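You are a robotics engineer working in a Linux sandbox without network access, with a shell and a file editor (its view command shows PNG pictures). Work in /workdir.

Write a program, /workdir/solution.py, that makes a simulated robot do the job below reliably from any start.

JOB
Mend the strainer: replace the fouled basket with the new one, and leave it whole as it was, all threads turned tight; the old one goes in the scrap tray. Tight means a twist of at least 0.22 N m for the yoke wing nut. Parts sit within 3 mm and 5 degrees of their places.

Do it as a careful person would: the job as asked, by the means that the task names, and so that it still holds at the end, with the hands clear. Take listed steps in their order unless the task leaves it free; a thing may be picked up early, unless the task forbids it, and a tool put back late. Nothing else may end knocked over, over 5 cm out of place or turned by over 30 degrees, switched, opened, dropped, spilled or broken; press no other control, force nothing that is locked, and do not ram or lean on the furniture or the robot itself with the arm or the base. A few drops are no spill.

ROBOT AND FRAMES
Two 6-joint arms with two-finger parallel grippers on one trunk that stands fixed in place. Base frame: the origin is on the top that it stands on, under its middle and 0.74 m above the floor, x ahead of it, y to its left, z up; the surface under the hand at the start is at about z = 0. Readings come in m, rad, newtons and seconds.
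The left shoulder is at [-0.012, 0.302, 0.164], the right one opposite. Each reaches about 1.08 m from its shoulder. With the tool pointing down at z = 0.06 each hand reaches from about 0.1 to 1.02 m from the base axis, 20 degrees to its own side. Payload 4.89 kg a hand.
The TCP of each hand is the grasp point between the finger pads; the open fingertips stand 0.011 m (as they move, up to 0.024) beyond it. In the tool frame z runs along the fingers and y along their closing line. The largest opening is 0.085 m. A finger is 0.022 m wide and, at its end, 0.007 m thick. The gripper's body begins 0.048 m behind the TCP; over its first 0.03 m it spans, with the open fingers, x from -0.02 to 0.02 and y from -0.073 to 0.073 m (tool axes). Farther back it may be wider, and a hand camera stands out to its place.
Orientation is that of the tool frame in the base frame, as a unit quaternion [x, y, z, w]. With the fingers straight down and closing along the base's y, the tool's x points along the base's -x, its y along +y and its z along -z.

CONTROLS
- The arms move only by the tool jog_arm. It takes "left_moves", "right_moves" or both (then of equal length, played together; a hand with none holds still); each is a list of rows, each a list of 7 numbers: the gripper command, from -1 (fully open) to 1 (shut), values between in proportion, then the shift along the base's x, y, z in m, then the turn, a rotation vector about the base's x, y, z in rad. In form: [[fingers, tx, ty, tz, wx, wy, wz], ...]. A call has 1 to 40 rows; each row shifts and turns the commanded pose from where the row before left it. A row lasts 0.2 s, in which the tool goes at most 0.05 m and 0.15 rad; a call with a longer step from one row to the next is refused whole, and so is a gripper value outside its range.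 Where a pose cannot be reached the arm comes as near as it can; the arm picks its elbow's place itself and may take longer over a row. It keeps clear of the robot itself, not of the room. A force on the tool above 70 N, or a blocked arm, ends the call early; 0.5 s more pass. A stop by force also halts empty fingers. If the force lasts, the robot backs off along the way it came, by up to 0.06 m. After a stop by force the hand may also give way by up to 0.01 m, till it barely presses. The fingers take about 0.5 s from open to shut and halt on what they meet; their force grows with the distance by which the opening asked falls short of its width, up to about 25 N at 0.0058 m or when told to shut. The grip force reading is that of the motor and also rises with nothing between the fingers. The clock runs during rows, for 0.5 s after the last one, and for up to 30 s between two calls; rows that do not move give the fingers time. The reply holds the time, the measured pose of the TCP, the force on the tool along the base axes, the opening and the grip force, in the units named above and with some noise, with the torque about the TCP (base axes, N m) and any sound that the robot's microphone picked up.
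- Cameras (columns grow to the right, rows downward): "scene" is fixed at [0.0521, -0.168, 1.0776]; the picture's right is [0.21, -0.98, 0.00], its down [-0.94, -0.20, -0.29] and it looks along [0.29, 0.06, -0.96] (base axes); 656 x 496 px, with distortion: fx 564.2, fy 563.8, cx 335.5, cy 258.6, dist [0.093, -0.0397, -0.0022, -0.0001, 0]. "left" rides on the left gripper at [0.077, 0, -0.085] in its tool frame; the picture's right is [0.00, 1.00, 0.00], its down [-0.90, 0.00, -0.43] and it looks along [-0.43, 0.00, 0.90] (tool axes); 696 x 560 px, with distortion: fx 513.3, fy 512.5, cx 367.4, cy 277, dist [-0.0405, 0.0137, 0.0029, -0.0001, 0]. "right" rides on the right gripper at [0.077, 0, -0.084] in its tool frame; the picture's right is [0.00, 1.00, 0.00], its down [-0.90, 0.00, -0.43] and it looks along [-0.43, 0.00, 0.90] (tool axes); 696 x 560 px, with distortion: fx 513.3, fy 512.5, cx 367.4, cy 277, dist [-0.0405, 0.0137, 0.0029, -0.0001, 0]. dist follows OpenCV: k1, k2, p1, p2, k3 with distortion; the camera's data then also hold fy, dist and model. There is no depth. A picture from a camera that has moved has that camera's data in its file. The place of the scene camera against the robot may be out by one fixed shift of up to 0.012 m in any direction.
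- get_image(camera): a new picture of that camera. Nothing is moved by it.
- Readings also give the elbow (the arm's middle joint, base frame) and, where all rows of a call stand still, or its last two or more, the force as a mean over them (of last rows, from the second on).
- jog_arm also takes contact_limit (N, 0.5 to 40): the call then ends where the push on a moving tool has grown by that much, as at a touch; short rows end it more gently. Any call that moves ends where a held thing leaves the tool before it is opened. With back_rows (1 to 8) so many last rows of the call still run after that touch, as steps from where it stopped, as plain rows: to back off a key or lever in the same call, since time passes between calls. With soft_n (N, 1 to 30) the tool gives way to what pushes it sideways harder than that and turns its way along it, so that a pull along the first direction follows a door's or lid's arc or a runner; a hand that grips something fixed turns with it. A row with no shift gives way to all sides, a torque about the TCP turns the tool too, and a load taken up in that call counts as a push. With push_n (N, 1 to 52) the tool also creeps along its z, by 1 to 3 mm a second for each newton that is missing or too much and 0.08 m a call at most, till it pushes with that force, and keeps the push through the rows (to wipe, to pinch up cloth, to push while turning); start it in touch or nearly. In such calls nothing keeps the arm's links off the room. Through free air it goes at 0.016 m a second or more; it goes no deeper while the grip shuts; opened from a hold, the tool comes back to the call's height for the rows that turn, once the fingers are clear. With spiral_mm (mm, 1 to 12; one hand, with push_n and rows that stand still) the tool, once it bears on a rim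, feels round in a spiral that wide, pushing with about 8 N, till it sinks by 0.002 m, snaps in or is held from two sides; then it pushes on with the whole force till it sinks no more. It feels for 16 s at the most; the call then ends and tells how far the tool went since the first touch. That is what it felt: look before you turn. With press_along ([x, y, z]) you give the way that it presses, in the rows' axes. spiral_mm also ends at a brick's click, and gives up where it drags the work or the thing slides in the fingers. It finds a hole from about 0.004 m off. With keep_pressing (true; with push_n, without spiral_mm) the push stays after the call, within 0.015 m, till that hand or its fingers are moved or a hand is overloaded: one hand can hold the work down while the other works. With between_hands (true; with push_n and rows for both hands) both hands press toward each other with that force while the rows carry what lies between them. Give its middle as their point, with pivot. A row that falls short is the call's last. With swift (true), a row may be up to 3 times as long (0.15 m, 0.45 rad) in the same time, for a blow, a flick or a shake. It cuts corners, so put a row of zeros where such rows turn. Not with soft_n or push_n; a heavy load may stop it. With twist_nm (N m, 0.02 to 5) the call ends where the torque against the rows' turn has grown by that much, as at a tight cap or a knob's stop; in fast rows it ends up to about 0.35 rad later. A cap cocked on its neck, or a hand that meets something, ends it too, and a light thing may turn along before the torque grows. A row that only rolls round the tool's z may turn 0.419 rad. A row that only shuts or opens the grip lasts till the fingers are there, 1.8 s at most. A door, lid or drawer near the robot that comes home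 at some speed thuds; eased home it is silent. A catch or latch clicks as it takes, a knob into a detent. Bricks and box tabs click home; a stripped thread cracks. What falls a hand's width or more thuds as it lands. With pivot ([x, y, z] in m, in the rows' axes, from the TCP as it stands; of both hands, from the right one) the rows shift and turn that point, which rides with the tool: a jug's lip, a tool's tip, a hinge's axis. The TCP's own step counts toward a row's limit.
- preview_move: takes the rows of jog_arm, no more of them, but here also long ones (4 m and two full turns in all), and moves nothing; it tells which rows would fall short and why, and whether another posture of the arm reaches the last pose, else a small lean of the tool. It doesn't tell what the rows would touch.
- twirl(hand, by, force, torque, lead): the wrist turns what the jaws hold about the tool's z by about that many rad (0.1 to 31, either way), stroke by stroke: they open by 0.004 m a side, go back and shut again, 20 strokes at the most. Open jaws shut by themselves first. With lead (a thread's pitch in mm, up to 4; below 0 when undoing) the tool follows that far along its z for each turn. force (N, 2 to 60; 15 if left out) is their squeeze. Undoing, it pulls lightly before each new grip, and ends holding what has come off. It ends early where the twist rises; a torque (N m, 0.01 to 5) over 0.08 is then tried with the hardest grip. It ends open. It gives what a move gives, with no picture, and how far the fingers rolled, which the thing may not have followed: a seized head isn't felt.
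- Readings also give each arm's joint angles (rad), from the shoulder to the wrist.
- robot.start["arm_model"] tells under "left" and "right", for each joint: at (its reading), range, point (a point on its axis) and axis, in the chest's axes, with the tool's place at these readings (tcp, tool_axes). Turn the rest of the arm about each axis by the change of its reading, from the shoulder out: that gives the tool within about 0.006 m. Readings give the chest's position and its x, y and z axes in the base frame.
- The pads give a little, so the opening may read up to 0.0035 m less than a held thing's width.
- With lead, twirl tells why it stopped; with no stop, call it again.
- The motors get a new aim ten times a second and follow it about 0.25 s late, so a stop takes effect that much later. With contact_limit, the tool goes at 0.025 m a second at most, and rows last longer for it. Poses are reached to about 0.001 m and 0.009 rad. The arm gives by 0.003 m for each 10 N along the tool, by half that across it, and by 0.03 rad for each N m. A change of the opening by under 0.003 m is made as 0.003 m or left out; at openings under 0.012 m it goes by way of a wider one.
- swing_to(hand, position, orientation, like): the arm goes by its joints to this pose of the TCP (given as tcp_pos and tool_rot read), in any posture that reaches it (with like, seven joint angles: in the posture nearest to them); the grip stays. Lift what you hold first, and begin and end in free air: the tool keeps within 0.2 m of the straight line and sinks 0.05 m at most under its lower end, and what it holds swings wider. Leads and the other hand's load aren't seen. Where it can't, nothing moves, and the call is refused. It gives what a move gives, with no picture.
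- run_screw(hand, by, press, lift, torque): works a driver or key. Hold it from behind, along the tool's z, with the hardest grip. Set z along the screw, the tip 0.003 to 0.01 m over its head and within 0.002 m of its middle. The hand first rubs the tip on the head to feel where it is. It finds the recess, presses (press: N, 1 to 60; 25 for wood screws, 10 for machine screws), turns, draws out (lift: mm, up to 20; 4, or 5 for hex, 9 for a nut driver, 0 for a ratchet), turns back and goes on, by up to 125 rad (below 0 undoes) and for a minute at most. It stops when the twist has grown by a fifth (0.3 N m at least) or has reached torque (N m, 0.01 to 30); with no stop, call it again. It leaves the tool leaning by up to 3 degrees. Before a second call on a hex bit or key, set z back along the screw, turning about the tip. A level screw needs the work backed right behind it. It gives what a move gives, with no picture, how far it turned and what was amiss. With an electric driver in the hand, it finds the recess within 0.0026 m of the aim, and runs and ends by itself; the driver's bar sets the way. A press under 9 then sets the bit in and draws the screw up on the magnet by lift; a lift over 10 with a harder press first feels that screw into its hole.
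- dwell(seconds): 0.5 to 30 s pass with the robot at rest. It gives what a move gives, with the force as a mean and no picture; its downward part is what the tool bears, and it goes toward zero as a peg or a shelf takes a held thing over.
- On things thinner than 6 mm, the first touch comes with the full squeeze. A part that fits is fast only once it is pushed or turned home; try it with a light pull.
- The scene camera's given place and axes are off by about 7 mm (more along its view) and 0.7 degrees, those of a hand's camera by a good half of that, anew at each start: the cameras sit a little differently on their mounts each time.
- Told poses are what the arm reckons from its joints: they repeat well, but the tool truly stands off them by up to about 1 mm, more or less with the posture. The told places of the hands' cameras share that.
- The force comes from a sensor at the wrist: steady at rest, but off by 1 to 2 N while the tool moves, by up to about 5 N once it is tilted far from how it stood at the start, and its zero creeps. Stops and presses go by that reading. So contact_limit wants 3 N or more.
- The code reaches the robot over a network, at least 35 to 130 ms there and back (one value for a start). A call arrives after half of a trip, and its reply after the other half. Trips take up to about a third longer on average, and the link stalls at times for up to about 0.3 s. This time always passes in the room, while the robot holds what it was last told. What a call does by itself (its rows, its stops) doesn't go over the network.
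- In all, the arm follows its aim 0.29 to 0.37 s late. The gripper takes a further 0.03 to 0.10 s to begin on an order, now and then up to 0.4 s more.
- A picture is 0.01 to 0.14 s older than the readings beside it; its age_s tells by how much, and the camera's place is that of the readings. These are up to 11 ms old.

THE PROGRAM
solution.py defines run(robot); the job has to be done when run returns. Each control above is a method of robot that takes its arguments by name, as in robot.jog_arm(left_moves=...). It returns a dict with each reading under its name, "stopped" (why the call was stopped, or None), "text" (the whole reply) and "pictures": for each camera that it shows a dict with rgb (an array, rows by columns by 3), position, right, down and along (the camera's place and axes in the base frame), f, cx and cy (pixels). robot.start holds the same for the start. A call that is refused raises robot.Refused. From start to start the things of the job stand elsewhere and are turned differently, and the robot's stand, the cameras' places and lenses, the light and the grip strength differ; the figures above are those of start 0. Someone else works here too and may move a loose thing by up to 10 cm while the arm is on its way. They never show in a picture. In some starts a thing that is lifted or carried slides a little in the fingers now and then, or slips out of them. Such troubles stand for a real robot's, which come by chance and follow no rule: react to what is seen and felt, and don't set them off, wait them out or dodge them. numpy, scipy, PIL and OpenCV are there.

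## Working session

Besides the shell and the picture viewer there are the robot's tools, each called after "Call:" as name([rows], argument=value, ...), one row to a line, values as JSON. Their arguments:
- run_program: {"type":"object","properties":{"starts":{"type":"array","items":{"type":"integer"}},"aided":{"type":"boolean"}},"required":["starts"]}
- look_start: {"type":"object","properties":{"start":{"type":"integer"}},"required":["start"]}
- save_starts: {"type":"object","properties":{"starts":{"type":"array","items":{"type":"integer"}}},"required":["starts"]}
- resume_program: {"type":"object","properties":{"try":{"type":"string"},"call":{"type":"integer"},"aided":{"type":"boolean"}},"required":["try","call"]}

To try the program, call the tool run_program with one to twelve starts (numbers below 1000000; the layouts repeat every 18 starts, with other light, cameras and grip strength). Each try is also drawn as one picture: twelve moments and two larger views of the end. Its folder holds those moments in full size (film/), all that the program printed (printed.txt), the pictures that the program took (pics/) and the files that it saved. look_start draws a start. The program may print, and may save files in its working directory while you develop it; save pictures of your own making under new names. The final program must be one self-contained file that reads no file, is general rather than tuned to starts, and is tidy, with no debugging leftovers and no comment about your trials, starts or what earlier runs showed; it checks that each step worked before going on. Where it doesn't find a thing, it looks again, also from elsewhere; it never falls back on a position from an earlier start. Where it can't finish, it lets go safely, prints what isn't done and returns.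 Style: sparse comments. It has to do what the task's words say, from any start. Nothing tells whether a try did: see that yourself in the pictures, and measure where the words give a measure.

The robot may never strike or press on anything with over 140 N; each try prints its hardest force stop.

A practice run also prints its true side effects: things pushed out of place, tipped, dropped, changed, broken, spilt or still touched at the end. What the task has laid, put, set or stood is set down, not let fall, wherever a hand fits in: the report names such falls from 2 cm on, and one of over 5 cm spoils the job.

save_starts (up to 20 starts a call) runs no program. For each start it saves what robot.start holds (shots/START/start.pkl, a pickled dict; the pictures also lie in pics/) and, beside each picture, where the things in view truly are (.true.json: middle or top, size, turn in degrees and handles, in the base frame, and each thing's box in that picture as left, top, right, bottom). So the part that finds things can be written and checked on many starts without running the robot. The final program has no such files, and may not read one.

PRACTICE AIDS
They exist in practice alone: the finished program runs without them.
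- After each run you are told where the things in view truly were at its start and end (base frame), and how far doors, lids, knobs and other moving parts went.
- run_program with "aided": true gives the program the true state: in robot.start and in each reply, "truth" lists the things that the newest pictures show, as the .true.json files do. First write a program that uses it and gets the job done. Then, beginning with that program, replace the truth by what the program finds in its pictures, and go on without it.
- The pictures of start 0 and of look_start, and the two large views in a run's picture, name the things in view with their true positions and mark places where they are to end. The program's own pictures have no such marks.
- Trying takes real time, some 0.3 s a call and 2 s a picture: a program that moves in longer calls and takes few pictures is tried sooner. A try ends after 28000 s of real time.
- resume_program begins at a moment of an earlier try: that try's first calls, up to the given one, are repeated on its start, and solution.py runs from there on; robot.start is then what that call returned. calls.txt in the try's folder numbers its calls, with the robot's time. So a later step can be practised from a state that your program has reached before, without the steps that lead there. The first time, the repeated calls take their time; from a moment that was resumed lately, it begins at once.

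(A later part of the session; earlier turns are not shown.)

Call:
run_program(starts=[34,22], aided=true)

```text
start 34: the program ran to its end; ended at 702 s after 399 calls; force stops 0; side effects: none; picture: runs/017_start34/film.png
truly, at the start (base frame, m): strainer pot middle [0.291, -0.108, 0.094], turned -97.0 degrees; new basket middle [0.366, -0.333, 0.061], turned 144.0 degrees; strainer lid middle [0.291, -0.108, 0.139], turned -97.0 degrees; clamp yoke middle [0.291, -0.108, 0.165], turned -97.0 degrees; yoke wing nut middle [0.298, -0.05, 0.183], turned -97.0 degrees; yoke wing nut middle [0.285, -0.165, 0.183], turned -97.0 degrees; scrap tray top [0.276, 0.133, 0.004], turned -87.0 degrees; leaflet middle [0.587, -0.08, 0.133], turned -102.0 degrees; scrap tray middle [0.276, 0.133, 0.015], turned -87.0 degrees
truly, at the end (base frame, m): strainer pot middle [0.291, -0.108, 0.094], turned -97.0 degrees; strainer lid middle [0.292, -0.108, 0.139], turned -94.0 degrees; clamp yoke middle [0.291, -0.108, 0.165], turned -97.0 degrees; yoke wing nut middle [0.298, -0.05, 0.183], turned 64.0 degrees; yoke wing nut middle [0.284, -0.165, 0.183], turned 77.0 degrees; fouled basket middle [0.273, 0.132, 0.065], turned -120.0 degrees; scrap tray top [0.276, 0.133, 0.004], turned -87.0 degrees; leaflet middle [0.587, -0.08, 0.133], turned -102.0 degrees; scrap tray middle [0.276, 0.133, 0.015], turned -87.0 degrees
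install: the new basket is not where it was

start 22: the program ran to its end; ended at 815 s after 475 calls; force stops 0; side effects: none; picture: runs/017_start22/film.png
truly, at the start (base frame, m): strainer pot middle [0.296, -0.124, 0.094], turned -85.0 degrees; new basket middle [0.441, -0.199, 0.061], turned -115.0 degrees; strainer lid middle [0.296, -0.124, 0.139], turned -85.0 degrees; clamp yoke middle [0.296, -0.124, 0.165], turned -85.0 degrees; yoke wing nut middle [0.291, -0.066, 0.183], turned -85.0 degrees; yoke wing nut middle [0.301, -0.181, 0.183], turned -85.0 degrees; scrap tray top [0.322, 0.195, 0.004], turned -110.0 degrees; scrap tray middle [0.322, 0.195, 0.015], turned -110.0 degrees; leaflet middle [0.643, -0.138, 0.133], turned -89.0 degrees; acetone bottle middle [0.672, -0.7, 0.11], turned -110.0 degrees
truly, at the end (base frame, m): strainer pot middle [0.296, -0.124, 0.094], turned -85.0 degrees; new basket middle [0.297, -0.124, 0.085], turned -85.0 degrees; strainer lid middle [0.297, -0.124, 0.139], turned -88.0 degrees; clamp yoke middle [0.296, -0.125, 0.165], turned -86.0 degrees; yoke wing nut middle [0.291, -0.066, 0.183], turned 93.0 degrees; yoke wing nut middle [0.301, -0.182, 0.183], turned 93.0 degrees; fouled basket middle [0.32, 0.203, 0.065], turned -119.0 degrees; leaflet middle [0.643, -0.138, 0.133], turned -89.0 degrees; scrap tray middle [0.322, 0.195, 0.015], turned -110.0 degrees
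install: the wing nut does not go into its place
install: the wing nut does not go into its place
install: the wing nut does not go into its place
```

View /workdir/runs/017_start34/film.png

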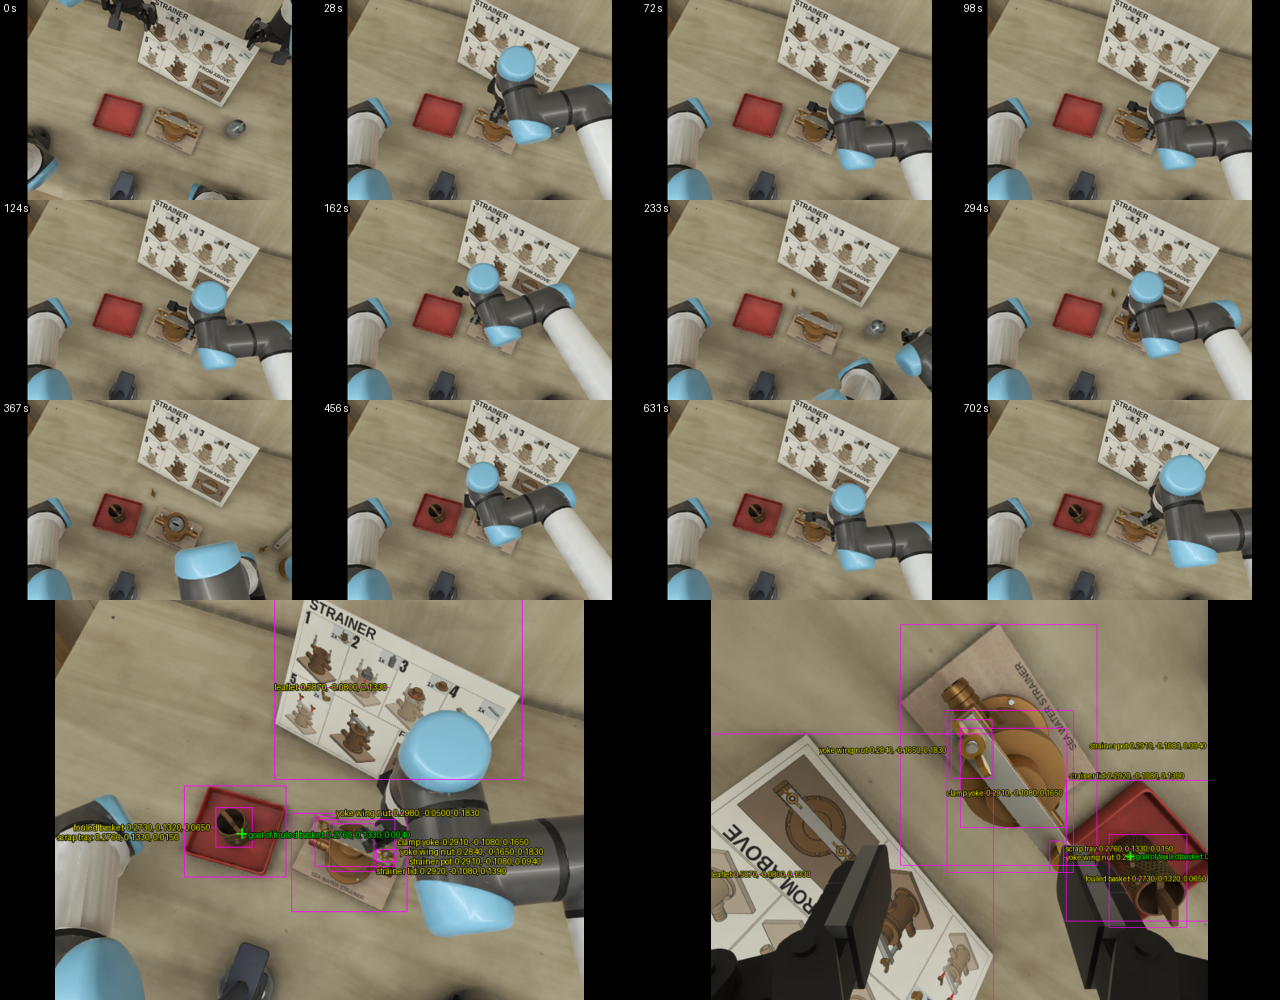

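```bash
cd /workdir; grep -v "^   [0-9]" runs/017_start34/log.txt | grep -v "look \|>> " | cut -c1-190 | sed -n 1,400p | awk 'NR>6' | grep -v "  pot" | head -120
```

```text
      [ 363.7 -333.4    0. ] y-34.5 t0.0 s0.50/1014 | err [-2.3 -0.4 -0.6] a1 tilt0
[  31.2 c16] == step 2 remove wing nut
[  40.2 c19]   see wing nut True [ 285.4 -164.6  171. ] y-96.9 t0.0 s0.42/616  | err [ 0.4  0.4 -0.5] a0 tilt0
[  43.7 c22]   see wing nut True [ 285.3 -164.5  171. ] y-96.8 t0.0 s0.56/787  | err [ 0.3  0.5 -0.5] a0 tilt0
[ 128.8 c51]   spot [415.  30.   0.]
[ 132.1 c54]   held [416.8  31.7  49.9] y25.4 t0.6 s0.50/848 rel [-2.2  0.5 30.1] [-0.1 -0.5  4.6]  | err [ 0.7  1.6 -1.6] a0 tilt1
[ 137.4 c59]   see wing nut True [414.7  29.3   0. ] y29.7 t0.0 s0.48/703  | err [ 0.7  0.3 -0.5] a-0 tilt0
[ 137.4 c59] == step 3 remove wing nut
[ 143.2 c62]   see wing nut True [298.8 -49.5 171. ] y-96.9 t0.0 s0.40/615  | err [ 0.8  0.5 -0.5] a0 tilt0
[ 147.0 c65]   see wing nut True [298.7 -49.7 171. ] y-96.9 t0.0 s0.50/789  | err [ 0.7  0.3 -0.5] a0 tilt0
[ 227.9 c94]   spot [ 330. -460.    0.]
[ 232.7 c97]   held [ 332.2 -460.5   49. ] y-39.5 t0.4 s0.49/837 rel [-0.9  0.7 29.5] [-0.1 -0.4  9.6]  | err [ 1.1  0.5 -1.5] a-0 tilt0
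[ 238.4 c102]   see wing nut True [ 330.  -460.8    0. ] y-30.3 t0.0 s0.54/703  | err [-0.   0.2 -0.5] a-0 tilt0
[ 238.4 c102] == step 4 remove yoke
[ 243.6 c105]   see yoke True [ 292.9 -106.7  159. ] y-96.7 t0.0 s0.78/1258  | err [ 0.9  1.3 -0.1] a0 tilt0
[ 247.2 c108]   see yoke True [ 292.6 -106.6  159. ] y-96.7 t0.0 s0.73/1439  | err [ 0.6  1.4 -0.1] a0 tilt0
[ 252.1 c111]   spot [ 415. -540.    0.]
[ 257.0 c114]   held [ 415.2 -540.1   48.6] y149.6 t1.3 s0.59/1390 rel [-0.5  0.8 27.2] [   1.9    0.1 -179.6]  | err [ 1.1 -0.  -1.5] a-0 tilt0
[ 262.2 c119]   see yoke True [ 414.7 -540.8    0. ] y150.3 t0.0 s0.52/1313  | err [ 0.7  0.2 -0.1] a0 tilt0
[ 262.2 c119] == step 5 remove lid
[ 267.6 c122]   see lid True [ 292.6 -107.1  119. ] y-98.3 t0.0 s0.50/2124  | err [ 0.6  0.9 -0. ] a-1 tilt0
[ 272.0 c125]   see lid True [ 292.7 -107.   119. ] y-97.7 t0.0 s0.38/2253  | err [ 0.7  1.  -0. ] a-1 tilt0
[ 276.2 c128]   spot [ 290. -575.    0.]
[ 282.5 c131]   held [ 288.6 -573.8   50.5] y120.2 t2.9 s0.49/2252 rel [ 1.5  0.6 41. ] [  4.5   0.1 179.9]  | err [0.1 0.3 0.5] a-1 tilt0
[ 287.6 c136]   see lid True [ 289.4 -576.4    0. ] y118.2 t0.0 s0.46/2187  | err [ 0.4  0.6 -0. ] a-3 tilt0
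[ 287.6 c136] == step 6 scrap fouled basket
[ 293.8 c139]   see fouled basket True [ 292.4 -107.8   24. ] y-97.7 t0.0 s0.46/1455  | err [ 0.4  0.2 -0.7] a-1 tilt0
[ 298.7 c142]   see fouled basket True [ 292.4 -108.5   24. ] y-99.8 t0.0 s0.31/1350  | err [ 0.4 -0.5 -0.7] a-3 tilt0
[ 311.1 c148]   held [273.8 132.2  52.3] y-120.2 t0.4 s0.44/1941 rel [ -2.   -0.2 125.8] [  -0.2    0.2 -179.7]  | err [-0.2  0.6 -2.3] a-0 tilt0
[ 316.4 c153]   see fouled basket True [273.2 131.2   4. ] y-120.1 t0.0 s0.46/1881  | err [ 0.2 -0.8 -0.7] a-0 tilt0
[ 316.4 c153] == step 7 install new basket
[ 320.6 c155]   see new basket True [ 365.6 -331.8    0. ] y-35.4 t0.0 s0.51/1452  | err [-0.4  1.2 -0.7] a1 tilt0
[ 322.1 c158]   see new basket True [ 364.9 -331.7    0. ] y-36.9 t0.0 s0.47/1965  | err [-1.1  1.3 -0.7] a-1 tilt0
[ 325.7 c161]   see new basket False [ 364.9 -331.7    0. ] y-36.9 t0.0 s0.47/1965  | err [-1.1  1.3 -0.7] a-1 tilt0
[ 325.7 c161] !! seize the new basket is not where it was
[ 332.6 c165]   see new basket True [ 365.4 -331.9    0. ] y-35.4 t0.0 s0.50/1378  | err [-0.6  1.1 -0.7] a1 tilt0
[ 334.2 c168]   see new basket True [ 364.8 -331.6    0. ] y-36.7 t0.0 s0.45/1976  | err [-1.2  1.4 -0.7] a-1 tilt0
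[ 337.8 c171]   see new basket True [ 364.8 -331.6    0. ] y-37.2 t0.0 s0.35/2061  | err [-1.2  1.4 -0.7] a-1 tilt0
[ 348.5 c177]   held [274.2 -90.4 205.2] y82.0 t0.2 s0.46/1880 rel [ -1.3  -0.2 125.8] [0.  0.1 0.6]  | err [ 1.   0.7 -2.4] a-1 tilt0
[ 359.1 c182]   see new basket True [ 292.8 -106.7   24. ] y83.4 t0.0 s0.54/1446  | err [ 0.8  0.3 -0.7] a-1 tilt0
[ 359.1 c182] == step 8 install lid
[ 363.9 c184]   see lid True [ 289.4 -576.2    0. ] y117.8 t0.0 s0.63/1188  | err [ 0.4  0.8 -0. ] a-3 tilt0
[ 365.6 c187]   see lid True [ 289.4 -576.6    0. ] y117.8 t0.0 s0.40/2255  | err [ 0.4  0.4 -0. ] a-3 tilt0
[ 369.4 c190]   see lid True [ 289.4 -576.2    0. ] y118.2 t0.0 s0.37/2369  | err [ 0.4  0.8 -0. ] a-3 tilt0
[ 379.5 c196]   held [274.2 -91.1 208.3] y-96.2 t1.2 s0.56/2292 rel [-1.3 -0.2 41.7] [ -1.8   0.  179.2]  | err [0.2 0.5 0.3] a-2 tilt0
[ 385.6 c201]   see lid True [ 292.5 -106.9  119. ] y-97.7 t0.0 s0.51/2087  | err [ 0.5  1.1 -0. ] a-4 tilt0
[ 385.6 c201] == step 9 install yoke
[ 389.6 c203]   see yoke True [ 414.9 -541.6    0. ] y150.2 t0.0 s0.76/674  | err [ 0.9 -0.6 -0.1] a0 tilt0
[ 391.5 c206]   see yoke True [ 415.1 -540.8    0. ] y150.3 t0.0 s0.51/1361  | err [ 1.1  0.2 -0.1] a0 tilt0
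[ 395.1 c209]   see yoke True [ 415.2 -540.9    0. ] y150.2 t0.0 s0.55/1518  | err [ 1.2  0.1 -0.1] a0 tilt0
[ 403.9 c215]   held [273.2 -92.6 207. ] y-97.2 t0.4 s0.75/1426 rel [ 0.2 -0.6 26.4] [   0.5   -0.  -179.8]  | err [ 1.2  1.3 -0.1] a-0 tilt0
[ 410.4 c220]   see yoke True [ 291.4 -107.6  159. ] y-97.3 t0.0 s0.76/1238  | err [ 0.4  0.4 -0.1] a-0 tilt0
[ 410.4 c220] == step 10 install wing nut
[ 414.4 c222]   see wing nut True [ 330.1 -460.4    0. ] y-30.4 t0.0 s0.51/312  | err [ 0.1  0.6 -0.5] a-0 tilt0
[ 416.3 c225]   see wing nut True [ 330.3 -460.8    0. ] y-30.2 t0.0 s0.60/646  | err [ 0.3  0.2 -0.5] a-0 tilt0
[ 419.9 c228]   see wing nut True [ 330.3 -460.6    0. ] y-30.2 t0.0 s0.57/847  | err [ 0.3  0.4 -0.5] a-0 tilt0
[ 428.9 c234]   held [276.5 -41.7 206.5] y105.8 t0.6 s0.58/773 rel [-1.6 -0.6 27.2] [-0.3 -0.7 -0.1]  | err [ 0.6  1.2 -1. ] a-0 tilt1
[ 434.0 c239]   held [276.3 -43.9 207.5] y105.7 t0.4 s0.56/775 rel [-1.9 -0.5 27.2] [-0.4 -0.8 -0. ]  | err [ 0.3  2.1 -1. ] a-0 tilt1
[ 439.1 c244]   held [275.6 -43.6 207.6] y105.8 t0.1 s0.56/774 rel [-2.2 -0.4 27.5] [-0.4 -0.8 -0.1]  | err [-0.5  1.4 -1.9] a-0 tilt1
[ 444.2 c249]   held [276.1 -44.  207.3] y105.8 t0.5 s0.59/770 rel [-2.2 -0.7 27.6] [-0.4 -1.4 -0.1]  | err [ 0.1  1.9 -2.2] a-0 tilt0
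[ 450.2 c254]   see wing nut True [299.1 -49.8 179. ] y106.8 t0.0 s0.48/638  | err [1.1 0.2 0.5] a-0 tilt0
[ 451.4 c257]   see wing nut True [298.9 -49.9 179. ] y106.8 t0.0 s0.46/649  | err [0.9 0.1 0.5] a-0 tilt0
[ 454.9 c260]   see wing nut True [298.8 -49.9 179. ] y106.8 t0.0 s0.56/843  | err [0.8 0.1 0.5] a-0 tilt0
[ 540.3 c292]   see wing nut True [298.1 -49.  171. ] y78.2 t0.0 s0.36/687  | err [ 0.1  1.  -0.5] a0 tilt0
[ 540.3 c292] == step 11 install wing nut
[ 542.5 c294]   see wing nut True [414.8  29.2   0. ] y29.7 t0.0 s0.54/312  | err [ 0.8  0.2 -0.5] a-0 tilt0
[ 544.4 c297]   see wing nut True [414.8  29.3   0. ] y29.6 t0.0 s0.57/647  | err [ 0.8  0.3 -0.5] a-0 tilt0
[ 548.0 c300]   see wing nut True [415.   29.3   0. ] y29.6 t0.0 s0.62/843  | err [ 1.   0.3 -0.5] a-0 tilt0
[ 555.5 c306]   held [ 262.  -156.8  206.1] y105.6 t0.3 s0.59/776 rel [-0.9 -0.5 27.6] [-0.3 -0.1 -0.2]  | err [ 0.1  1.1 -1.4] a-0 tilt1
[ 560.5 c311]   held [ 263.1 -158.1  208.2] y105.7 t0.1 s0.59/767 rel [-0.8 -0.7 27.7] [-0.5 -0.2 -0.2]  | err [ 0.1  1.9 -1.3] a-0 tilt1
[ 565.6 c316]   held [ 262.4 -157.7  208.4] y105.7 t0.2 s0.59/774 rel [-0.9 -0.6 27.8] [-0.7 -0.2 -0.2]  | err [ 0.4  1.3 -1.1] a-0 tilt1
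[ 570.6 c321]   held [ 262.4 -158.2  207.5] y105.3 t0.3 s0.59/774 rel [-1.3 -0.4 27.9] [-0.7 -0.5 -0.3]  | err [ 0.5  1.8 -2. ] a0 tilt0
[ 576.2 c326]   see wing nut True [ 285.1 -164.6  179. ] y105.3 t0.0 s0.56/648  | err [0.1 0.4 0.5] a0 tilt0
[ 577.4 c329]   see wing nut True [ 284.8 -164.4  179. ] y105.3 t0.0 s0.49/649  | err [-0.2  0.6  0.5] a0 tilt0
[ 580.9 c332]   see wing nut True [ 285.2 -164.7  179. ] y105.3 t0.0 s0.58/843  | err [0.2 0.3 0.5] a0 tilt0
[ 665.3 c364]   see wing nut True [ 284.5 -164.8  171. ] y100.8 t0.0 s0.36/686  | err [ 0.5  0.2 -0.5] a-0 tilt0
[ 665.3 c364] == step 12 fasten wing nut
[ 667.5 c367]   see wing nut True [298.2 -49.4 171. ] y78.0 t0.0 s0.38/619  | err [ 0.2  0.6 -0.5] a-0 tilt0
[ 671.3 c370]   see wing nut True [298.1 -49.6 171. ] y77.8 t0.0 s0.46/794  | err [ 0.1  0.4 -0.5] a-0 tilt0
[ 681.2 c380]   see wing nut True [298.2 -49.5 171. ] y64.2 t0.0 s0.49/712  | err [ 0.2  0.5 -0.5] a0 tilt0
[ 681.2 c380] == step 13 fasten wing nut
[ 684.6 c383]   see wing nut True [ 284.6 -164.7  171. ] y100.8 t0.0 s0.51/614  | err [ 0.6  0.3 -0.5] a-0 tilt0
[ 688.2 c386]   see wing nut True [ 284.1 -164.5  171. ] y100.7 t0.0 s0.48/790  | err [ 0.1  0.5 -0.5] a-0 tilt0
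[ 700.3 c398]   see wing nut True [ 284.4 -164.9  171. ] y76.5 t0.0 s0.47/716  | err [ 0.4  0.1 -0.5] a-1 tilt0
[ 702.1 c399] end cpu 21
```

```bash
cd /workdir && awk '/== step 10/,/== step 11/' runs/017_start34/log.txt | grep -v "look \|>> " | cut -c1-175 | sed -n 12,90p
```

```text
   233 t428.9 n25 g1.0 d[-54.2 418.  200.1] w[  0.   -0.  135.8]  -> p[276.3 -43.4 233.7] F[ 0.3 -0.6  0.2] M0.00 w18.1 j6 -1.11  
[ 428.9 c234]   held [276.5 -41.7 206.5] y105.8 t0.6 s0.58/773 rel [-1.6 -0.6 27.2] [-0.3 -0.7 -0.1]  | err [ 0.6  1.2 -1. ] a-0 tilt1
[ 428.9 c234]   pot [ 292.  -107.2    0. ] y-96.8 t0.0 s0.59/596  | err [ 1.  -0.2 -0. ] a0 tilt0 studs [('[0. 0.]', 0.0), ('[ 0.  -0.1]', 0.35)]
   235 t430.6 n5 g1.0 d[ 22.4  -8.3 -14.7] w[-0.6 -0.4 -0. ]  -> p[298.8 -51.8 219.6] F[ 0.3 -0.3  0.4] M0.00 w18.1 j6 -1.15  
   236 t431.9 n5 g1.0 d[  0.    0.  -16.2] w[0. 0. 0.] [('contact_limit', 4.0)] -> p[298.9 -51.4 213.8] F[0.1 0.6 0.3] M0.00 w18.1 j6 -1.15 stopped in row 4 (right hand): the 
   237 t433.0 n2 g1.0 d[0.  0.  5.3] w[0. 0. 0.] [('contact_limit', 9)] -> p[298.9 -51.7 218.9] F[-0.2 -0.2 -0.4] M-0.01 w18.1 j6 -1.15  
   238 t434.0 n2 g1.0 d[-22.5   6.3  15.8] w[-0. -0. -0.]  -> p[276.2 -45.6 234.7] F[ 0.5 -0.3 -0.2] M0.00 w18.1 j6 -1.11  
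[ 434.0 c239]   held [276.3 -43.9 207.5] y105.7 t0.4 s0.56/775 rel [-1.9 -0.5 27.2] [-0.4 -0.8 -0. ]  | err [ 0.3  2.1 -1. ] a-0 tilt1
[ 434.0 c239]   pot [ 291.7 -106.9    0. ] y-96.8 t0.0 s0.60/594  | err [ 0.7  0.1 -0. ] a0 tilt0 studs [('[0. 0.]', 0.0), ('[-0. -0.]', 0.37)]
   240 t435.7 n5 g1.0 d[ 22.2  -5.9 -15.6] w[-0.1 -0.1  0.1]  -> p[298.6 -51.5 219.7] F[-0.1  0.2  0.5] M0.01 w18.1 j6 -1.15  
   241 t437.1 n5 g1.0 d[  0.    0.  -16.2] w[0. 0. 0.] [('contact_limit', 4.0)] -> p[298.6 -50.9 213.1] F[0.2 0.6 0.9] M0.01 w18.1 j6 -1.15 stopped in row 4 (right hand): the 
   242 t438.1 n2 g1.0 d[0.  0.  6.3] w[0. 0. 0.] [('contact_limit', 9)] -> p[298.6 -51.8 219.3] F[-0.2  0.1 -0.8] M0.00 w18.1 j6 -1.15  
   243 t439.1 n2 g1.0 d[-22.5   6.2  15.7] w[0. 0. 0.]  -> p[275.4 -45.5 235.1] F[ 0.3 -0.3  0. ] M0.00 w18.1 j6 -1.10  
[ 439.1 c244]   held [275.6 -43.6 207.6] y105.8 t0.1 s0.56/774 rel [-2.2 -0.4 27.5] [-0.4 -0.8 -0.1]  | err [-0.5  1.4 -1.9] a-0 tilt1
[ 439.1 c244]   pot [ 291.8 -107.2    0. ] y-96.8 t0.0 s0.62/605  | err [ 0.8 -0.2 -0. ] a0 tilt0 studs [('[0. 0.]', 0.0), ('[ 0.  -0.1]', 0.36)]
   245 t440.9 n5 g1.0 d[ 22.9  -7.3 -15.5] w[-0.  -0.1 -0. ]  -> p[298.9 -52.4 219.3] F[0.3 0.  0. ] M0.00 w18.1 j6 -1.15  
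   246 t442.1 n4 g1.0 d[  0.    0.  -15.9] w[0. 0. 0.] [('contact_limit', 4.0)] -> p[298.8 -53.  214. ] F[ 0.1 -0.2  1.5] M0.02 w18.1 j6 -1.15 stopped in row 4 (right hand): t
   247 t443.1 n2 g1.0 d[0.  0.  5.7] w[0. 0. 0.] [('contact_limit', 9)] -> p[298.8 -52.8 219.1] F[ 0.3  0.1 -0.3] M-0.01 w18.1 j6 -1.15  
   248 t444.2 n2 g1.0 d[-22.7   6.9  15.7] w[ 0.  0. -0.]  -> p[275.7 -45.9 234.9] F[ 0.3 -0.1  0.1] M0.00 w18.1 j6 -1.10  
[ 444.2 c249]   held [276.1 -44.  207.3] y105.8 t0.5 s0.59/770 rel [-2.2 -0.7 27.6] [-0.4 -1.4 -0.1]  | err [ 0.1  1.9 -2.2] a-0 tilt0
[ 444.2 c249]   pot [ 291.8 -107.1    0. ] y-96.8 t0.0 s0.61/599  | err [ 0.8 -0.1 -0. ] a0 tilt0 studs [('[0. 0.]', 0.0), ('[-0. -0.]', 0.34)]
   250 t445.9 n5 g1.0 d[ 22.1  -5.1 -15.5] w[-0.5 -0.2 -0.1]  -> p[298.3 -50.4 219.7] F[0.3 0.  0.6] M0.01 w18.1 j6 -1.14  
   251 t447.8 n5 g1.0 d[  0.    0.  -16.1] w[0. 0. 0.] [('contact_limit', 4.0)] -> p[298.3 -49.9 206.1] F[-0.6  0.1  0.3] M-0.01 w18.1 j6 -1.14 stopped in row 5 (right hand): 
   252 t449.2 n1 g-0.3 d[0. 0. 0.] w[0. 0. 0.]  -> p[298.4 -51.1 206.3] F[-0.4  0.8  0.1] M-0.01 w55.6 j6 -1.14  
   253 t450.2 n2 g-0.3 d[ 0.   0.  40.1] w[0. 0. 0.]  -> p[298.6 -51.1 246.4] F[ 0.2 -0.3  0.1] M-0.01 w55.6 j6 -1.14  
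[ 450.2 c254]   pot [ 291.9 -106.9    0. ] y-96.9 t0.0 s0.71/453  | err [ 0.9  0.1 -0. ] a0 tilt0 studs [('[0. 0.]', 0.0), ('[0. 0.]', 0.0)]
[ 450.2 c254]   see wing nut True [299.1 -49.8 179. ] y106.8 t0.0 s0.48/638  | err [1.1 0.2 0.5] a-0 tilt0
   256 t451.4 n2 g-0.3 d[ 0.9  0.8 -5.9] w[1.2 0.8 1.1]  -> p[299.4 -49.7 240.7] F[-0.2  0.5  0.3] M0.00 w55.6 j6 -1.18  
[ 451.4 c257]   pot [ 291.8 -106.9    0. ] y-96.8 t0.0 s0.68/425  | err [ 0.8  0.1 -0. ] a0 tilt0 studs [('[0. 0.]', 0.0), ('[0. 0.]', 0.0)]
[ 451.4 c257]   see wing nut True [298.9 -49.9 179. ] y106.8 t0.0 s0.46/649  | err [0.9 0.1 0.5] a-0 tilt0
   258 t452.5 n2 g-0.3 d[-0.3 -0.1 -0.1] w[ 0.  -0.   0.1]  -> p[299.4 -49.7 240.7] F[-0.2  0.2  0.5] M0.00 w55.6 j6 -1.17  
   259 t454.9 n9 g-0.3 d[  0.    0.  -35.1] w[0. 0. 0.] [('contact_limit', 5)] -> p[298.7 -49.9 205.4] F[-0.2  0.   0.8] M0.00 w55.6 j6 -1.17  
[ 454.9 c260]   pot [ 291.9 -107.     0. ] y-96.7 t0.0 s0.71/366  | err [ 0.9  0.  -0. ] a0 tilt0 studs [('[0. 0.]', 0.0), ('[0. 0.]', 0.0)]
[ 454.9 c260]   see wing nut True [298.8 -49.9 179. ] y106.8 t0.0 s0.56/843  | err [0.8 0.1 0.5] a-0 tilt0
   261 t456.1 n2 g-0.3 d[-0.1 -0.  -0. ] w[ 0.  -0.   0.1]  -> p[298.6 -49.9 205.4] F[-0.3  0.3  0.7] M-0.01 w55.6 j6 -1.17  
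   262 t457.3 n1 g1.0 d[0. 0. 0.] w[0. 0. 0.]  -> p[298.6 -49.9 205.5] F[-0.3 -0.1  1. ] M0.00 w18.1 j6 -1.17  
   263 t459.7 n9 g1.0 d[ 0.   0.  -1.6] w[   0.    0. -180.] [('twist_nm', 0.15)] -> p[298.4 -50.  204.9] F[-1.2 -1.4  5.9] M0.04 w18.1 j6 1.97  
   264 t460.9 n2 g1.0 d[0. 0. 5.] w[0. 0. 0.] [('contact_limit', 5)] -> p[298.4 -50.  205. ] F[-0.1 -0.4  0.5] M-0.02 w18.1 j6 1.96 stopped in row 2 (right hand): the force on
   265 t461.7 n1 g1.0 d[ 0.   0.  -1.3] w[0. 0. 0.]  -> p[298.4 -50.  204.9] F[-0.8 -0.8  3. ] M-0.01 w18.1 j6 1.96  
   266 t465.5 n11 g1.0 d[0. 0. 1.] w[  0.   0. 180.]  -> p[298.6 -49.9 205. ] F[-2.4 -1.   1.4] M-0.01 w18.1 j6 -1.18  
   267 t467.7 n8 g1.0 d[ 0.   0.  -0.6] w[   0.    0. -180.] [('twist_nm', 0.15)] -> p[298.2 -50.  204.2] F[-0.3 -0.3  3.1] M0.03 w18.1 j6 1.98  
   268 t471.5 n11 g1.0 d[0. 0. 0.] w[  0.   0. 180.]  -> p[298.5 -50.3 203.8] F[-1.4 -0.4  0.5] M-0.04 w18.1 j6 -1.18  
   269 t474.4 n8 g1.0 d[ 0.   0.  -0.6] w[   0.    0. -180.] [('twist_nm', 0.15)] -> p[298.3 -49.6 203.1] F[-0.5  3.9  0.2] M0.03 w18.1 j6 1.97  
   270 t478.1 n11 g1.0 d[0. 0. 0.] w[  0.   0. 180.]  -> p[298.7 -50.5 203.6] F[-0.6 -0.1  0.7] M-0.01 w18.1 j6 -1.18  
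   271 t480.3 n8 g1.0 d[ 0.   0.  -0.6] w[   0.    0. -180.] [('twist_nm', 0.15)] -> p[298.2 -49.1 203. ] F[-3.8  2.4  2.9] M0.03 w18.1 j6 1.97  
   272 t484.4 n11 g1.0 d[0. 0. 0.] w[  0.   0. 180.]  -> p[298.3 -50.2 202.8] F[-0.9 -0.5  0.9] M-0.02 w18.1 j6 -1.18  
   273 t486.6 n8 g1.0 d[ 0.   0.  -0.6] w[   0.    0. -180.] [('twist_nm', 0.15)] -> p[298.1 -49.5 202.2] F[-4.2  2.1  3.2] M0.04 w18.1 j6 1.96  
   274 t490.6 n11 g1.0 d[0. 0. 0.] w[  0.   0. 180.]  -> p[298.6 -50.3 201.6] F[-1.4 -0.7  1.1] M0.03 w18.1 j6 -1.18  
   275 t492.8 n8 g1.0 d[ 0.   0.  -0.6] w[   0.    0. -180.] [('twist_nm', 0.15)] -> p[298.1 -49.5 200.8] F[-3.4  2.   0.3] M0.03 w18.1 j6 1.97  
   276 t497.1 n11 g1.0 d[0. 0. 0.] w[  0.   0. 180.]  -> p[298.4 -50.3 200.8] F[-1.8 -1.   1.1] M-0.01 w18.1 j6 -1.18  
   277 t499.3 n8 g1.0 d[ 0.   0.  -0.6] w[   0.    0. -180.] [('twist_nm', 0.15)] -> p[298.2 -49.5 200.5] F[-3.8  2.1  0.4] M0.03 w18.1 j6 1.97  
   278 t503.9 n11 g1.0 d[0. 0. 0.] w[  0.   0. 180.]  -> p[298.2 -50.1 200.1] F[-1.  -0.4  0.8] M0.02 w18.1 j6 -1.18  
   279 t506.1 n8 g1.0 d[ 0.   0.  -0.6] w[   0.    0. -180.] [('twist_nm', 0.15)] -> p[298.2 -49.5 199.5] F[-4.3  1.7  1.4] M0.03 w18.1 j6 1.97  
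   280 t510.3 n11 g1.0 d[0. 0. 0.] w[  0.   0. 180.]  -> p[298.6 -50.4 199.6] F[-1.4 -0.5  1. ] M0.02 w18.1 j6 -1.18  
   281 t512.5 n8 g1.0 d[ 0.   0.  -0.6] w[   0.    0. -180.] [('twist_nm', 0.15)] -> p[298.3 -48.9 198.8] F[-4.5  1.   3.6] M0.02 w18.1 j6 1.97  
   282 t516.8 n11 g1.0 d[0. 0. 0.] w[  0.   0. 180.]  -> p[298.6 -50.4 198.5] F[-1.1 -0.7  0.8] M0.00 w18.1 j6 -1.18  
   283 t519.0 n8 g1.0 d[ 0.   0.  -0.6] w[   0.    0. -180.] [('twist_nm', 0.15)] -> p[298.2 -49.3 197.9] F[-0.8  2.8  0.4] M0.03 w18.1 j6 1.97  
   284 t522.8 n11 g1.0 d[0. 0. 0.] w[  0.   0. 180.]  -> p[298.2 -50.2 197.2] F[-2.1 -0.6  0.8] M-0.02 w18.1 j6 -1.18  
   285 t525.0 n8 g1.0 d[ 0.   0.  -0.6] w[   0.    0. -180.] [('twist_nm', 0.15)] -> p[297.9 -49.1 196.5] F[-4.3  2.   0.4] M0.02 w18.1 j6 1.97  
   286 t529.1 n11 g1.0 d[0. 0. 0.] w[  0.   0. 180.]  -> p[298.2 -50.2 196.3] F[-1.9 -0.3  0.7] M0.01 w18.1 j6 -1.18  
   287 t532.3 n13 g1.0 d[ 0.   0.  -0.6] w[   0.    0. -180.] [('twist_nm', 0.15)] -> p[297.9 -49.2 195.5] F[-3.2  2.5  0.5] M0.03 w18.1 j6 1.97  
   288 t536.5 n11 g1.0 d[ 0.  0. -0.] w[  0.   0. 180.]  -> p[298.4 -50.4 196.6] F[-1.3 -0.5  1. ] M0.02 w18.1 j6 -1.17  
   289 t538.1 n13 g1.0 d[ 0.   0.  -0.6] w[   0.    0. -180.] [('twist_nm', 0.15)] -> p[298.1 -50.2 196.4] F[-0.3 -1.1  0.8] M-0.13 w18.1 j6 -0.38 stopped in row 4 (right hand
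   290 t539.3 n1 g-0.3 d[0. 0. 0.] w[0. 0. 0.]  -> p[298.1 -50.2 196.4] F[-0.  -0.5  0.5] M0.00 w56.5 j6 -0.39  
   291 t540.3 n2 g-0.3 d[ 0.  0. 35.] w[0. 0. 0.]  -> p[298.  -49.8 231.3] F[ 0.1 -0.2  0.4] M-0.01 w56.5 j6 -0.38  
[ 540.3 c292]   pot [ 291.4 -106.6    0. ] y-96.7 t0.0 s0.65/738  | err [ 0.4  0.4 -0. ] a0 tilt0 studs [('[0. 0.]', 0.0), ('[-0.  -0.1]', 0.44)]
[ 540.3 c292]   see wing nut True [298.1 -49.  171. ] y78.2 t0.0 s0.36/687  | err [ 0.1  1.  -0.5] a0 tilt0
[ 540.3 c292] == step 11 install wing nut
```

```bash
cd /workdir && awk '/== step 10/,/== step 12/' runs/017_start22/log.txt | grep "held\|contact_limit', 4\|!!\|==" | cut -c1-160 | head -60;  awk '/== step 12/,/end cpu/' runs/017_start22/log.txt | grep "^   [0-9]" | cut -c1-140
```

```text
[ 416.6 c215] == step 10 install wing nut
[ 435.2 c229]   held [268.8 -63.7 207.1] y116.9 t0.5 s0.65/766 rel [ 0.3  0.2 27.2] [ 0.1 -0.4  0.3]  | err [-0.2  0.3 -1.4] a-0 tilt0
   231 t438.8 n4 g1.0 d[  0.   0. -16.] w[0. 0. 0.] [('contact_limit', 4.0)] -> p[291.5 -64.8 204.7] F[-0.2  0.2  0.5] M-0.01 w17.9 j6 -1.38 stopped in row 4 (r
[ 532.3 c272] == step 11 install wing nut
[ 549.6 c286]   held [ 278.1 -180.1  207.1] y117.4 t0.5 s0.65/764 rel [-0.7  0.1 27.1] [ 0.1 -0.6 -0.1]  | err [ 0.2  0.8 -1.4] a-1 tilt0
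   288 t552.8 n4 g1.0 d[  0.   0. -16.] w[0. 0. 0.] [('contact_limit', 4.0)] -> p[ 302.1 -182.4  213.3] F[-0.4  0.9 -0.2] M0.00 w17.9 j6 -1.66 stopped in row 4 
[ 555.1 c291]   held [ 278.7 -180.7  207.6] y116.8 t0.2 s0.65/743 rel [-0.6 -0.1 27.4] [ 0.1 -0.6 -0. ]  | err [-0.3  0.3 -1.9] a-0 tilt0
   293 t558.4 n5 g1.0 d[  0.    0.  -16.2] w[0. 0. 0.] [('contact_limit', 4.0)] -> p[ 302.  -182.7  213.7] F[-0.1  1.3 -0.2] M0.00 w17.9 j6 -1.66 stopped in row
[ 560.7 c296]   held [ 278.9 -181.   208.1] y116.8 t0.2 s0.63/767 rel [-1.1 -0.3 27.3] [ 0.2 -0.8 -0. ]  | err [-0.1  1.  -1.4] a-0 tilt0
   298 t563.9 n4 g1.0 d[  0.    0.  -15.8] w[0. 0. 0.] [('contact_limit', 4.0)] -> p[ 302.8 -183.6  213.7] F[ 0.2 -0.3  0.6] M0.01 w17.9 j6 -1.66 stopped in row
[ 566.2 c301]   held [ 278.8 -180.6  207.9] y116.4 t1.0 s0.62/762 rel [-1.  -0.3 27.4] [ 0.1 -1.7 -0.1]  | err [-0.1  1.2 -1.6] a-1 tilt1
   303 t569.5 n5 g1.0 d[  0.    0.  -16.1] w[0. 0. 0.] [('contact_limit', 4.0)] -> p[ 301.3 -181.3  212.2] F[-0.4  2.3 -1.5] M-0.03 w17.9 j6 -1.64 stopped in ro
[ 571.8 c306]   held [ 279.  -180.6  208.4] y116.8 t0.1 s0.64/741 rel [-0.9  0.  27.6] [ 0.1 -1.8 -0.2]  | err [ 0.   0.4 -2.1] a-0 tilt0
   308 t575.2 n5 g1.0 d[  0.    0.  -16.1] w[0. 0. 0.] [('contact_limit', 4.0)] -> p[ 301.3 -182.1  213.3] F[ 0.3  0.7 -0.7] M-0.01 w17.9 j6 -1.64 stopped in ro
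[ 577.5 c311]   held [ 279.1 -180.4  208. ] y116.3 t0.1 s0.62/765 rel [-1.2 -0.2 27.9] [ 0.2 -1.8 -0.1]  | err [ 0.1  0.6 -1.5] a-1 tilt0
   313 t580.7 n4 g1.0 d[  0.   0. -16.] w[0. 0. 0.] [('contact_limit', 4.0)] -> p[ 302.2 -181.9  213.5] F[-0.2  1.6 -0.1] M-0.01 w17.9 j6 -1.64 stopped in row 4
[ 581.8 c314] !! fit the wing nut does not go into its place
[ 585.8 c318]   held [ 278.5 -180.8  208.2] y116.9 t0.3 s0.64/742 rel [-1.   0.1 27.7] [ 0.1 -1.9 -0.1]  | err [ 0.4  0.3 -2.3] a-0 tilt0
   320 t589.0 n4 g1.0 d[  0.   0. -16.] w[0. 0. 0.] [('contact_limit', 4.0)] -> p[ 302.  -181.9  213.3] F[ 0.7  0.6 -0.7] M-0.03 w17.9 j6 -1.64 stopped in row 4
[ 591.3 c323]   held [ 278.8 -181.1  208.1] y117.0 t0.4 s0.62/737 rel [-0.9 -0.  27.2] [ 0.1 -2.4 -0.1]  | err [-0.1 -0.1 -1.4] a-0 tilt0
   325 t594.6 n4 g1.0 d[  0.    0.  -15.9] w[0. 0. 0.] [('contact_limit', 4.0)] -> p[ 301.2 -181.1  212.4] F[-1.3  2.6 -1.7] M-0.03 w17.9 j6 -1.62 stopped in ro
[ 596.9 c328]   held [ 278.8 -180.5  207.8] y116.6 t0.2 s0.61/740 rel [-0.8  0.  27.4] [ 0.  -2.4 -0.1]  | err [-0.3  0.6 -1.7] a-0 tilt0
   330 t600.2 n5 g1.0 d[  0.    0.  -16.2] w[0. 0. 0.] [('contact_limit', 4.0)] -> p[ 302.1 -182.6  213.9] F[0.4 0.  0.3] M0.00 w17.9 j6 -1.63 stopped in row 4 
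[ 602.5 c333]   held [ 278.5 -180.2  207.3] y116.7 t0.4 s0.60/765 rel [-1.1  0.3 27.5] [-0.  -2.6 -0.2]  | err [-0.4  0.8 -2.2] a-0 tilt0
   335 t606.1 n5 g1.0 d[  0.    0.  -16.1] w[0. 0. 0.] [('contact_limit', 4.0)] -> p[ 301.4 -180.8  212.2] F[ 0.   1.  -1.1] M-0.01 w17.9 j6 -1.62 stopped in ro
[ 608.4 c338]   held [ 278.1 -180.1  207.6] y116.7 t0.1 s0.60/765 rel [-1.3 -0.2 27.7] [ 0.  -2.6 -0.2]  | err [ 0.1  0.9 -1.9] a-0 tilt0
   340 t611.8 n5 g1.0 d[  0.    0.  -16.3] w[0. 0. 0.] [('contact_limit', 4.0)] -> p[ 301.3 -181.5  212.9] F[0.1 0.9 0.2] M-0.02 w17.9 j6 -1.63 stopped in row 5
[ 614.0 c343]   held [ 278.3 -180.3  207.9] y116.7 t0.1 s0.60/740 rel [-1.1  0.1 27.6] [ 0.  -2.6 -0.2]  | err [ 0.3  0.7 -1.6] a-0 tilt0
   345 t617.4 n5 g1.0 d[  0.    0.  -16.3] w[0. 0. 0.] [('contact_limit', 4.0)] -> p[ 302.  -181.2  212.9] F[-0.6  1.3  0.1] M-0.03 w17.9 j6 -1.62 stopped in ro
[ 618.5 c346] !! fit the wing nut does not go into its place
[ 622.7 c350]   held [ 278.5 -180.8  208.6] y116.7 t0.1 s0.60/742 rel [-1.3 -0.  27.6] [ 0.  -2.6 -0.2]  | err [-0.5  0.2 -1.9] a-0 tilt0
   352 t626.0 n5 g1.0 d[  0.   0. -16.] w[0. 0. 0.] [('contact_limit', 4.0)] -> p[ 301.6 -181.7  213.3] F[0.2 1.  0.3] M-0.02 w17.9 j6 -1.63 stopped in row 5 (r
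[ 628.3 c355]   held [ 278.5 -180.2  207.3] y116.7 t0.2 s0.60/761 rel [-1.2  0.1 27.7] [-0.  -2.6 -0.2]  | err [-0.5  0.8 -2.2] a-0 tilt0
   357 t631.7 n5 g1.0 d[  0.    0.  -16.1] w[0. 0. 0.] [('contact_limit', 4.0)] -> p[ 301.7 -181.4  213.1] F[-0.3  1.   0.1] M0.00 w17.9 j6 -1.62 stopped in row
[ 634.0 c360]   held [ 278.4 -180.3  207.7] y116.7 t0.1 s0.60/742 rel [-1.1  0.1 27.8] [-0.1 -2.6 -0.2]  | err [-0.7  0.7 -1.8] a-0 tilt0
   362 t637.3 n5 g1.0 d[  0.    0.  -16.2] w[0. 0. 0.] [('contact_limit', 4.0)] -> p[ 302.3 -182.7  213.8] F[0.4 0.3 0.5] M0.00 w17.9 j6 -1.63 stopped in row 4 
[ 639.6 c365]   held [ 278.1 -180.   207.4] y116.7 t0.2 s0.59/743 rel [-1.2 -0.  27.4] [-0.1 -2.8 -0.2]  | err [ 0.1  0.9 -2.1] a-0 tilt0
   367 t642.9 n5 g1.0 d[  0.    0.  -16.1] w[0. 0. 0.] [('contact_limit', 4.0)] -> p[ 301.6 -180.8  212.2] F[-0.5  0.9 -1. ] M0.01 w17.9 j6 -1.62 stopped in row
[ 645.2 c370]   held [ 278.1 -180.3  207.7] y116.7 t0.2 s0.59/761 rel [-1.2  0.1 27.6] [-0.1 -2.8 -0.2]  | err [ 0.2  0.7 -1.8] a-0 tilt0
   372 t648.6 n5 g1.0 d[  0.   0. -16.] w[0. 0. 0.] [('contact_limit', 4.0)] -> p[ 301.4 -181.1  212.3] F[-0.8  4.2 -2.3] M-0.04 w17.9 j6 -1.63 stopped in row 5
[ 650.9 c375]   held [ 278.5 -179.9  208.3] y116.7 t0.2 s0.60/743 rel [-0.9  0.1 27.6] [-0.1 -2.8 -0.2]  | err [ 0.5  0.  -2.2] a-0 tilt0
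   377 t654.3 n5 g1.0 d[  0.    0.  -16.5] w[0. 0. 0.] [('contact_limit', 4.0)] -> p[ 302.1 -180.9  213. ] F[-0.9  0.5  0.5] M0.00 w17.9 j6 -1.62 stopped in row
[ 655.4 c378] !! fit the wing nut does not go into its place
[ 659.4 c382]   held [ 278.6 -180.2  207.7] y116.7 t0.2 s0.59/762 rel [-1.3  0.2 27.6] [-0.1 -2.8 -0.2]  | err [-0.4  0.7 -1.8] a-0 tilt0
   384 t662.7 n5 g1.0 d[  0.    0.  -16.3] w[0. 0. 0.] [('contact_limit', 4.0)] -> p[ 301.7 -181.4  212.9] F[0.  0.7 0.4] M0.00 w17.9 j6 -1.62 stopped in row 5 
[ 665.0 c387]   held [ 278.1 -179.6  207.5] y116.7 t0.2 s0.59/769 rel [-1.2 -0.2 27.7] [-0.1 -2.8 -0.2]  | err [ 0.1  0.4 -2. ] a-0 tilt0
   389 t668.3 n5 g1.0 d[  0.    0.  -16.2] w[0. 0. 0.] [('contact_limit', 4.0)] -> p[ 301.4 -181.1  212.3] F[-0.9  2.7 -1.4] M-0.03 w17.9 j6 -1.62 stopped in ro
[ 670.6 c392]   held [ 278.6 -180.   208.7] y116.7 t0.2 s0.59/741 rel [-0.8  0.1 27.1] [-0.1 -2.8 -0.2]  | err [-0.4  0.9 -1.8] a-0 tilt0
   394 t674.0 n5 g1.0 d[  0.    0.  -16.4] w[0. 0. 0.] [('contact_limit', 4.0)] -> p[ 301.6 -181.8  213.6] F[ 0.3  0.9 -0.1] M-0.01 w17.9 j6 -1.62 stopped in ro
[ 676.3 c397]   held [ 278.9 -180.4  206.5] y116.7 t0.2 s0.59/763 rel [-1.1 -0.1 27.4] [-0.1 -2.8 -0.3]  | err [-0.1  0.7 -2. ] a-0 tilt0
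   399 t679.9 n4 g1.0 d[  0.    0.  -15.9] w[0. 0. 0.] [('contact_limit', 4.0)] -> p[ 301.  -180.5  204.5] F[0.4 0.7 0.5] M-0.01 w17.9 j6 -1.62 stopped in row 4
[ 775.6 c440] == step 12 fasten wing nut
   442 t778.2 n7 g-0.3 d[ -8.2 115.8   1. ] w[-0.  -0.  29.4]  -> p[293.4 -66.1 232.2] F[ 0.6  0.2 -0.4] M-0.02 w56.3 j6 -1.40  
   444 t779.5 n2 g-0.3 d[-1.4 -0.3  0.1] w[-0.  -0.   0.1]  -> p[291.7 -66.7 232.3] F[ 0.7  0.2 -0.3] M-0.03 w56.3 j6 -1.40  
   445 t782.1 n9 g-0.3 d[  0.    0.  -34.9] w[0. 0. 0.] [('contact_limit', 5)] -> p[291.9 -66.3 197.3] F[0.2 0.1 0. ] M-0.01 w56.3 j6 -1.40 
   447 t783.4 n2 g-0.3 d[ 0.   0.3 -0. ] w[-0.  -0.  -0.3]  -> p[291.9 -66.3 197.3] F[ 0.4  0.4 -0.1] M-0.01 w56.3 j6 -1.40  
   448 t784.5 n1 g1.0 d[0. 0. 0.] w[0. 0. 0.]  -> p[292.  -66.1 197.6] F[1.  0.9 0.3] M-0.01 w17.9 j6 -1.40  
   449 t785.6 n2 g1.0 d[0. 0. 0.] w[0. 0. 0.]  -> p[292.  -66.1 197.6] F[1.4 1.3 0.6] M-0.02 w17.9 j6 -1.40  
   450 t787.0 n3 g1.0 d[0. 0. 0.] w[  0.    0.  -14.3]  -> p[292.  -66.1 197.5] F[0.6 0.5 0.5] M0.13 w17.9 j6 -1.15  
   451 t788.2 n2 g1.0 d[0. 0. 0.] w[  0.    0.  -11.1]  -> p[292.  -66.  197.5] F[ 0.3  1.  -0.1] M0.14 w17.6 j6 -0.96  
   452 t789.4 n2 g1.0 d[0. 0. 0.] w[  0.    0.  -10.7]  -> p[292.  -66.  197.5] F[ 0.3  0.4 -0.5] M0.17 w17.9 j6 -0.77  
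   453 t790.5 n2 g1.0 d[0. 0. 0.] w[ 0.   0.  -9.7]  -> p[292.  -66.  197.4] F[ 1.   0.3 -0.4] M0.22 w17.9 j6 -0.60  
   454 t791.7 n2 g1.0 d[0. 0. 0.] w[ 0.   0.  -7.9]  -> p[291.9 -66.  197.4] F[0.7 0.2 0. ] M0.36 w17.6 j6 -0.47  
   455 t792.6 n1 g1.0 d[0. 0. 0.] w[ 0.   0.  -2.9]  -> p[292.  -66.  197.4] F[ 0.5  0.5 -0.1] M0.42 w17.6 j6 -0.42  
   456 t793.8 n1 g-0.3 d[0. 0. 0.] w[0. 0. 0.]  -> p[291.9 -66.  197.4] F[ 0.7  0.4 -0.1] M0.00 w55.7 j6 -0.40  
   457 t794.9 n2 g-0.3 d[ 0.  0. 35.] w[0. 0. 0.]  -> p[291.6 -66.2 232.4] F[ 0.1  0.5 -0.6] M-0.05 w55.7 j6 -0.40  
   460 t798.1 n10 g-0.3 d[  10.2 -115.9    0.1] w[-0.   0.  46.7]  -> p[ 302.5 -182.4  232.4] F[ 0.3  0.7 -0.2] M-0.01 w55.7 j6 -1.51  
   462 t799.4 n2 g-0.3 d[-0.4 -0.2  0. ] w[ 0.  -0.  -0.4]  -> p[ 302.5 -182.3  232.4] F[ 0.2  0.8 -0.2] M0.00 w55.7 j6 -1.51  
   463 t801.9 n9 g-0.3 d[  0.   0. -35.] w[0. 0. 0.] [('contact_limit', 5)] -> p[ 301.8 -182.5  197.8] F[0.4 0.7 0.1] M-0.03 w55.7 j6 -1.51 
   465 t803.2 n2 g-0.3 d[-0.3  0.3 -0. ] w[ 0.  -0.  -0.2]  -> p[ 301.8 -182.5  197.8] F[0.4 0.9 0.2] M-0.01 w55.7 j6 -1.50  
   466 t804.5 n1 g1.0 d[0. 0. 0.] w[0. 0. 0.]  -> p[ 301.6 -182.6  198.2] F[-0.2  0.4  1.1] M-0.02 w17.9 j6 -1.50  
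   467 t805.7 n2 g1.0 d[0. 0. 0.] w[0. 0. 0.]  -> p[ 301.6 -182.6  198.2] F[-0.6  0.2  1.5] M-0.02 w17.9 j6 -1.50  
   468 t807.0 n3 g1.0 d[0. 0. 0.] w[  0.    0.  -14.3]  -> p[ 301.5 -182.6  197.9] F[-0.4  0.5  2.2] M0.09 w17.6 j6 -1.26  
   469 t808.4 n3 g1.0 d[0. 0. 0.] w[  0.    0.  -12.5]  -> p[ 301.4 -182.5  197.9] F[0.4 0.5 0. ] M0.17 w17.9 j6 -1.04  
   470 t809.5 n2 g1.0 d[0. 0. 0.] w[ 0.   0.  -9.7]  -> p[ 301.4 -182.3  197.9] F[0.7 1.4 0. ] M0.20 w17.9 j6 -0.87  
   471 t810.7 n2 g1.0 d[0. 0. 0.] w[ 0.   0.  -8.6]  -> p[ 301.4 -182.2  197.9] F[ 0.5  0.3 -0.2] M0.40 w17.6 j6 -0.73  
   472 t811.8 n1 g-0.3 d[0. 0. 0.] w[0. 0. 0.]  -> p[ 301.4 -182.2  197.8] F[ 0.6  0.3 -0.3] M-0.02 w56.8 j6 -0.72  
   473 t813.0 n2 g-0.3 d[ 0.   0.  35.2] w[0. 0. 0.]  -> p[ 301.  -182.1  232.4] F[ 0.3  0.9 -0.5] M-0.03 w56.8 j6 -0.72  
   475 t814.9 n4 g-0.3 d[ 0.   0.  97.4] w[0. 0. 0.]  -> p[ 301.5 -182.3  330. ] F[ 0.3  0.5 -0.5] M-0.03 w56.8 j6 -0.72  
```

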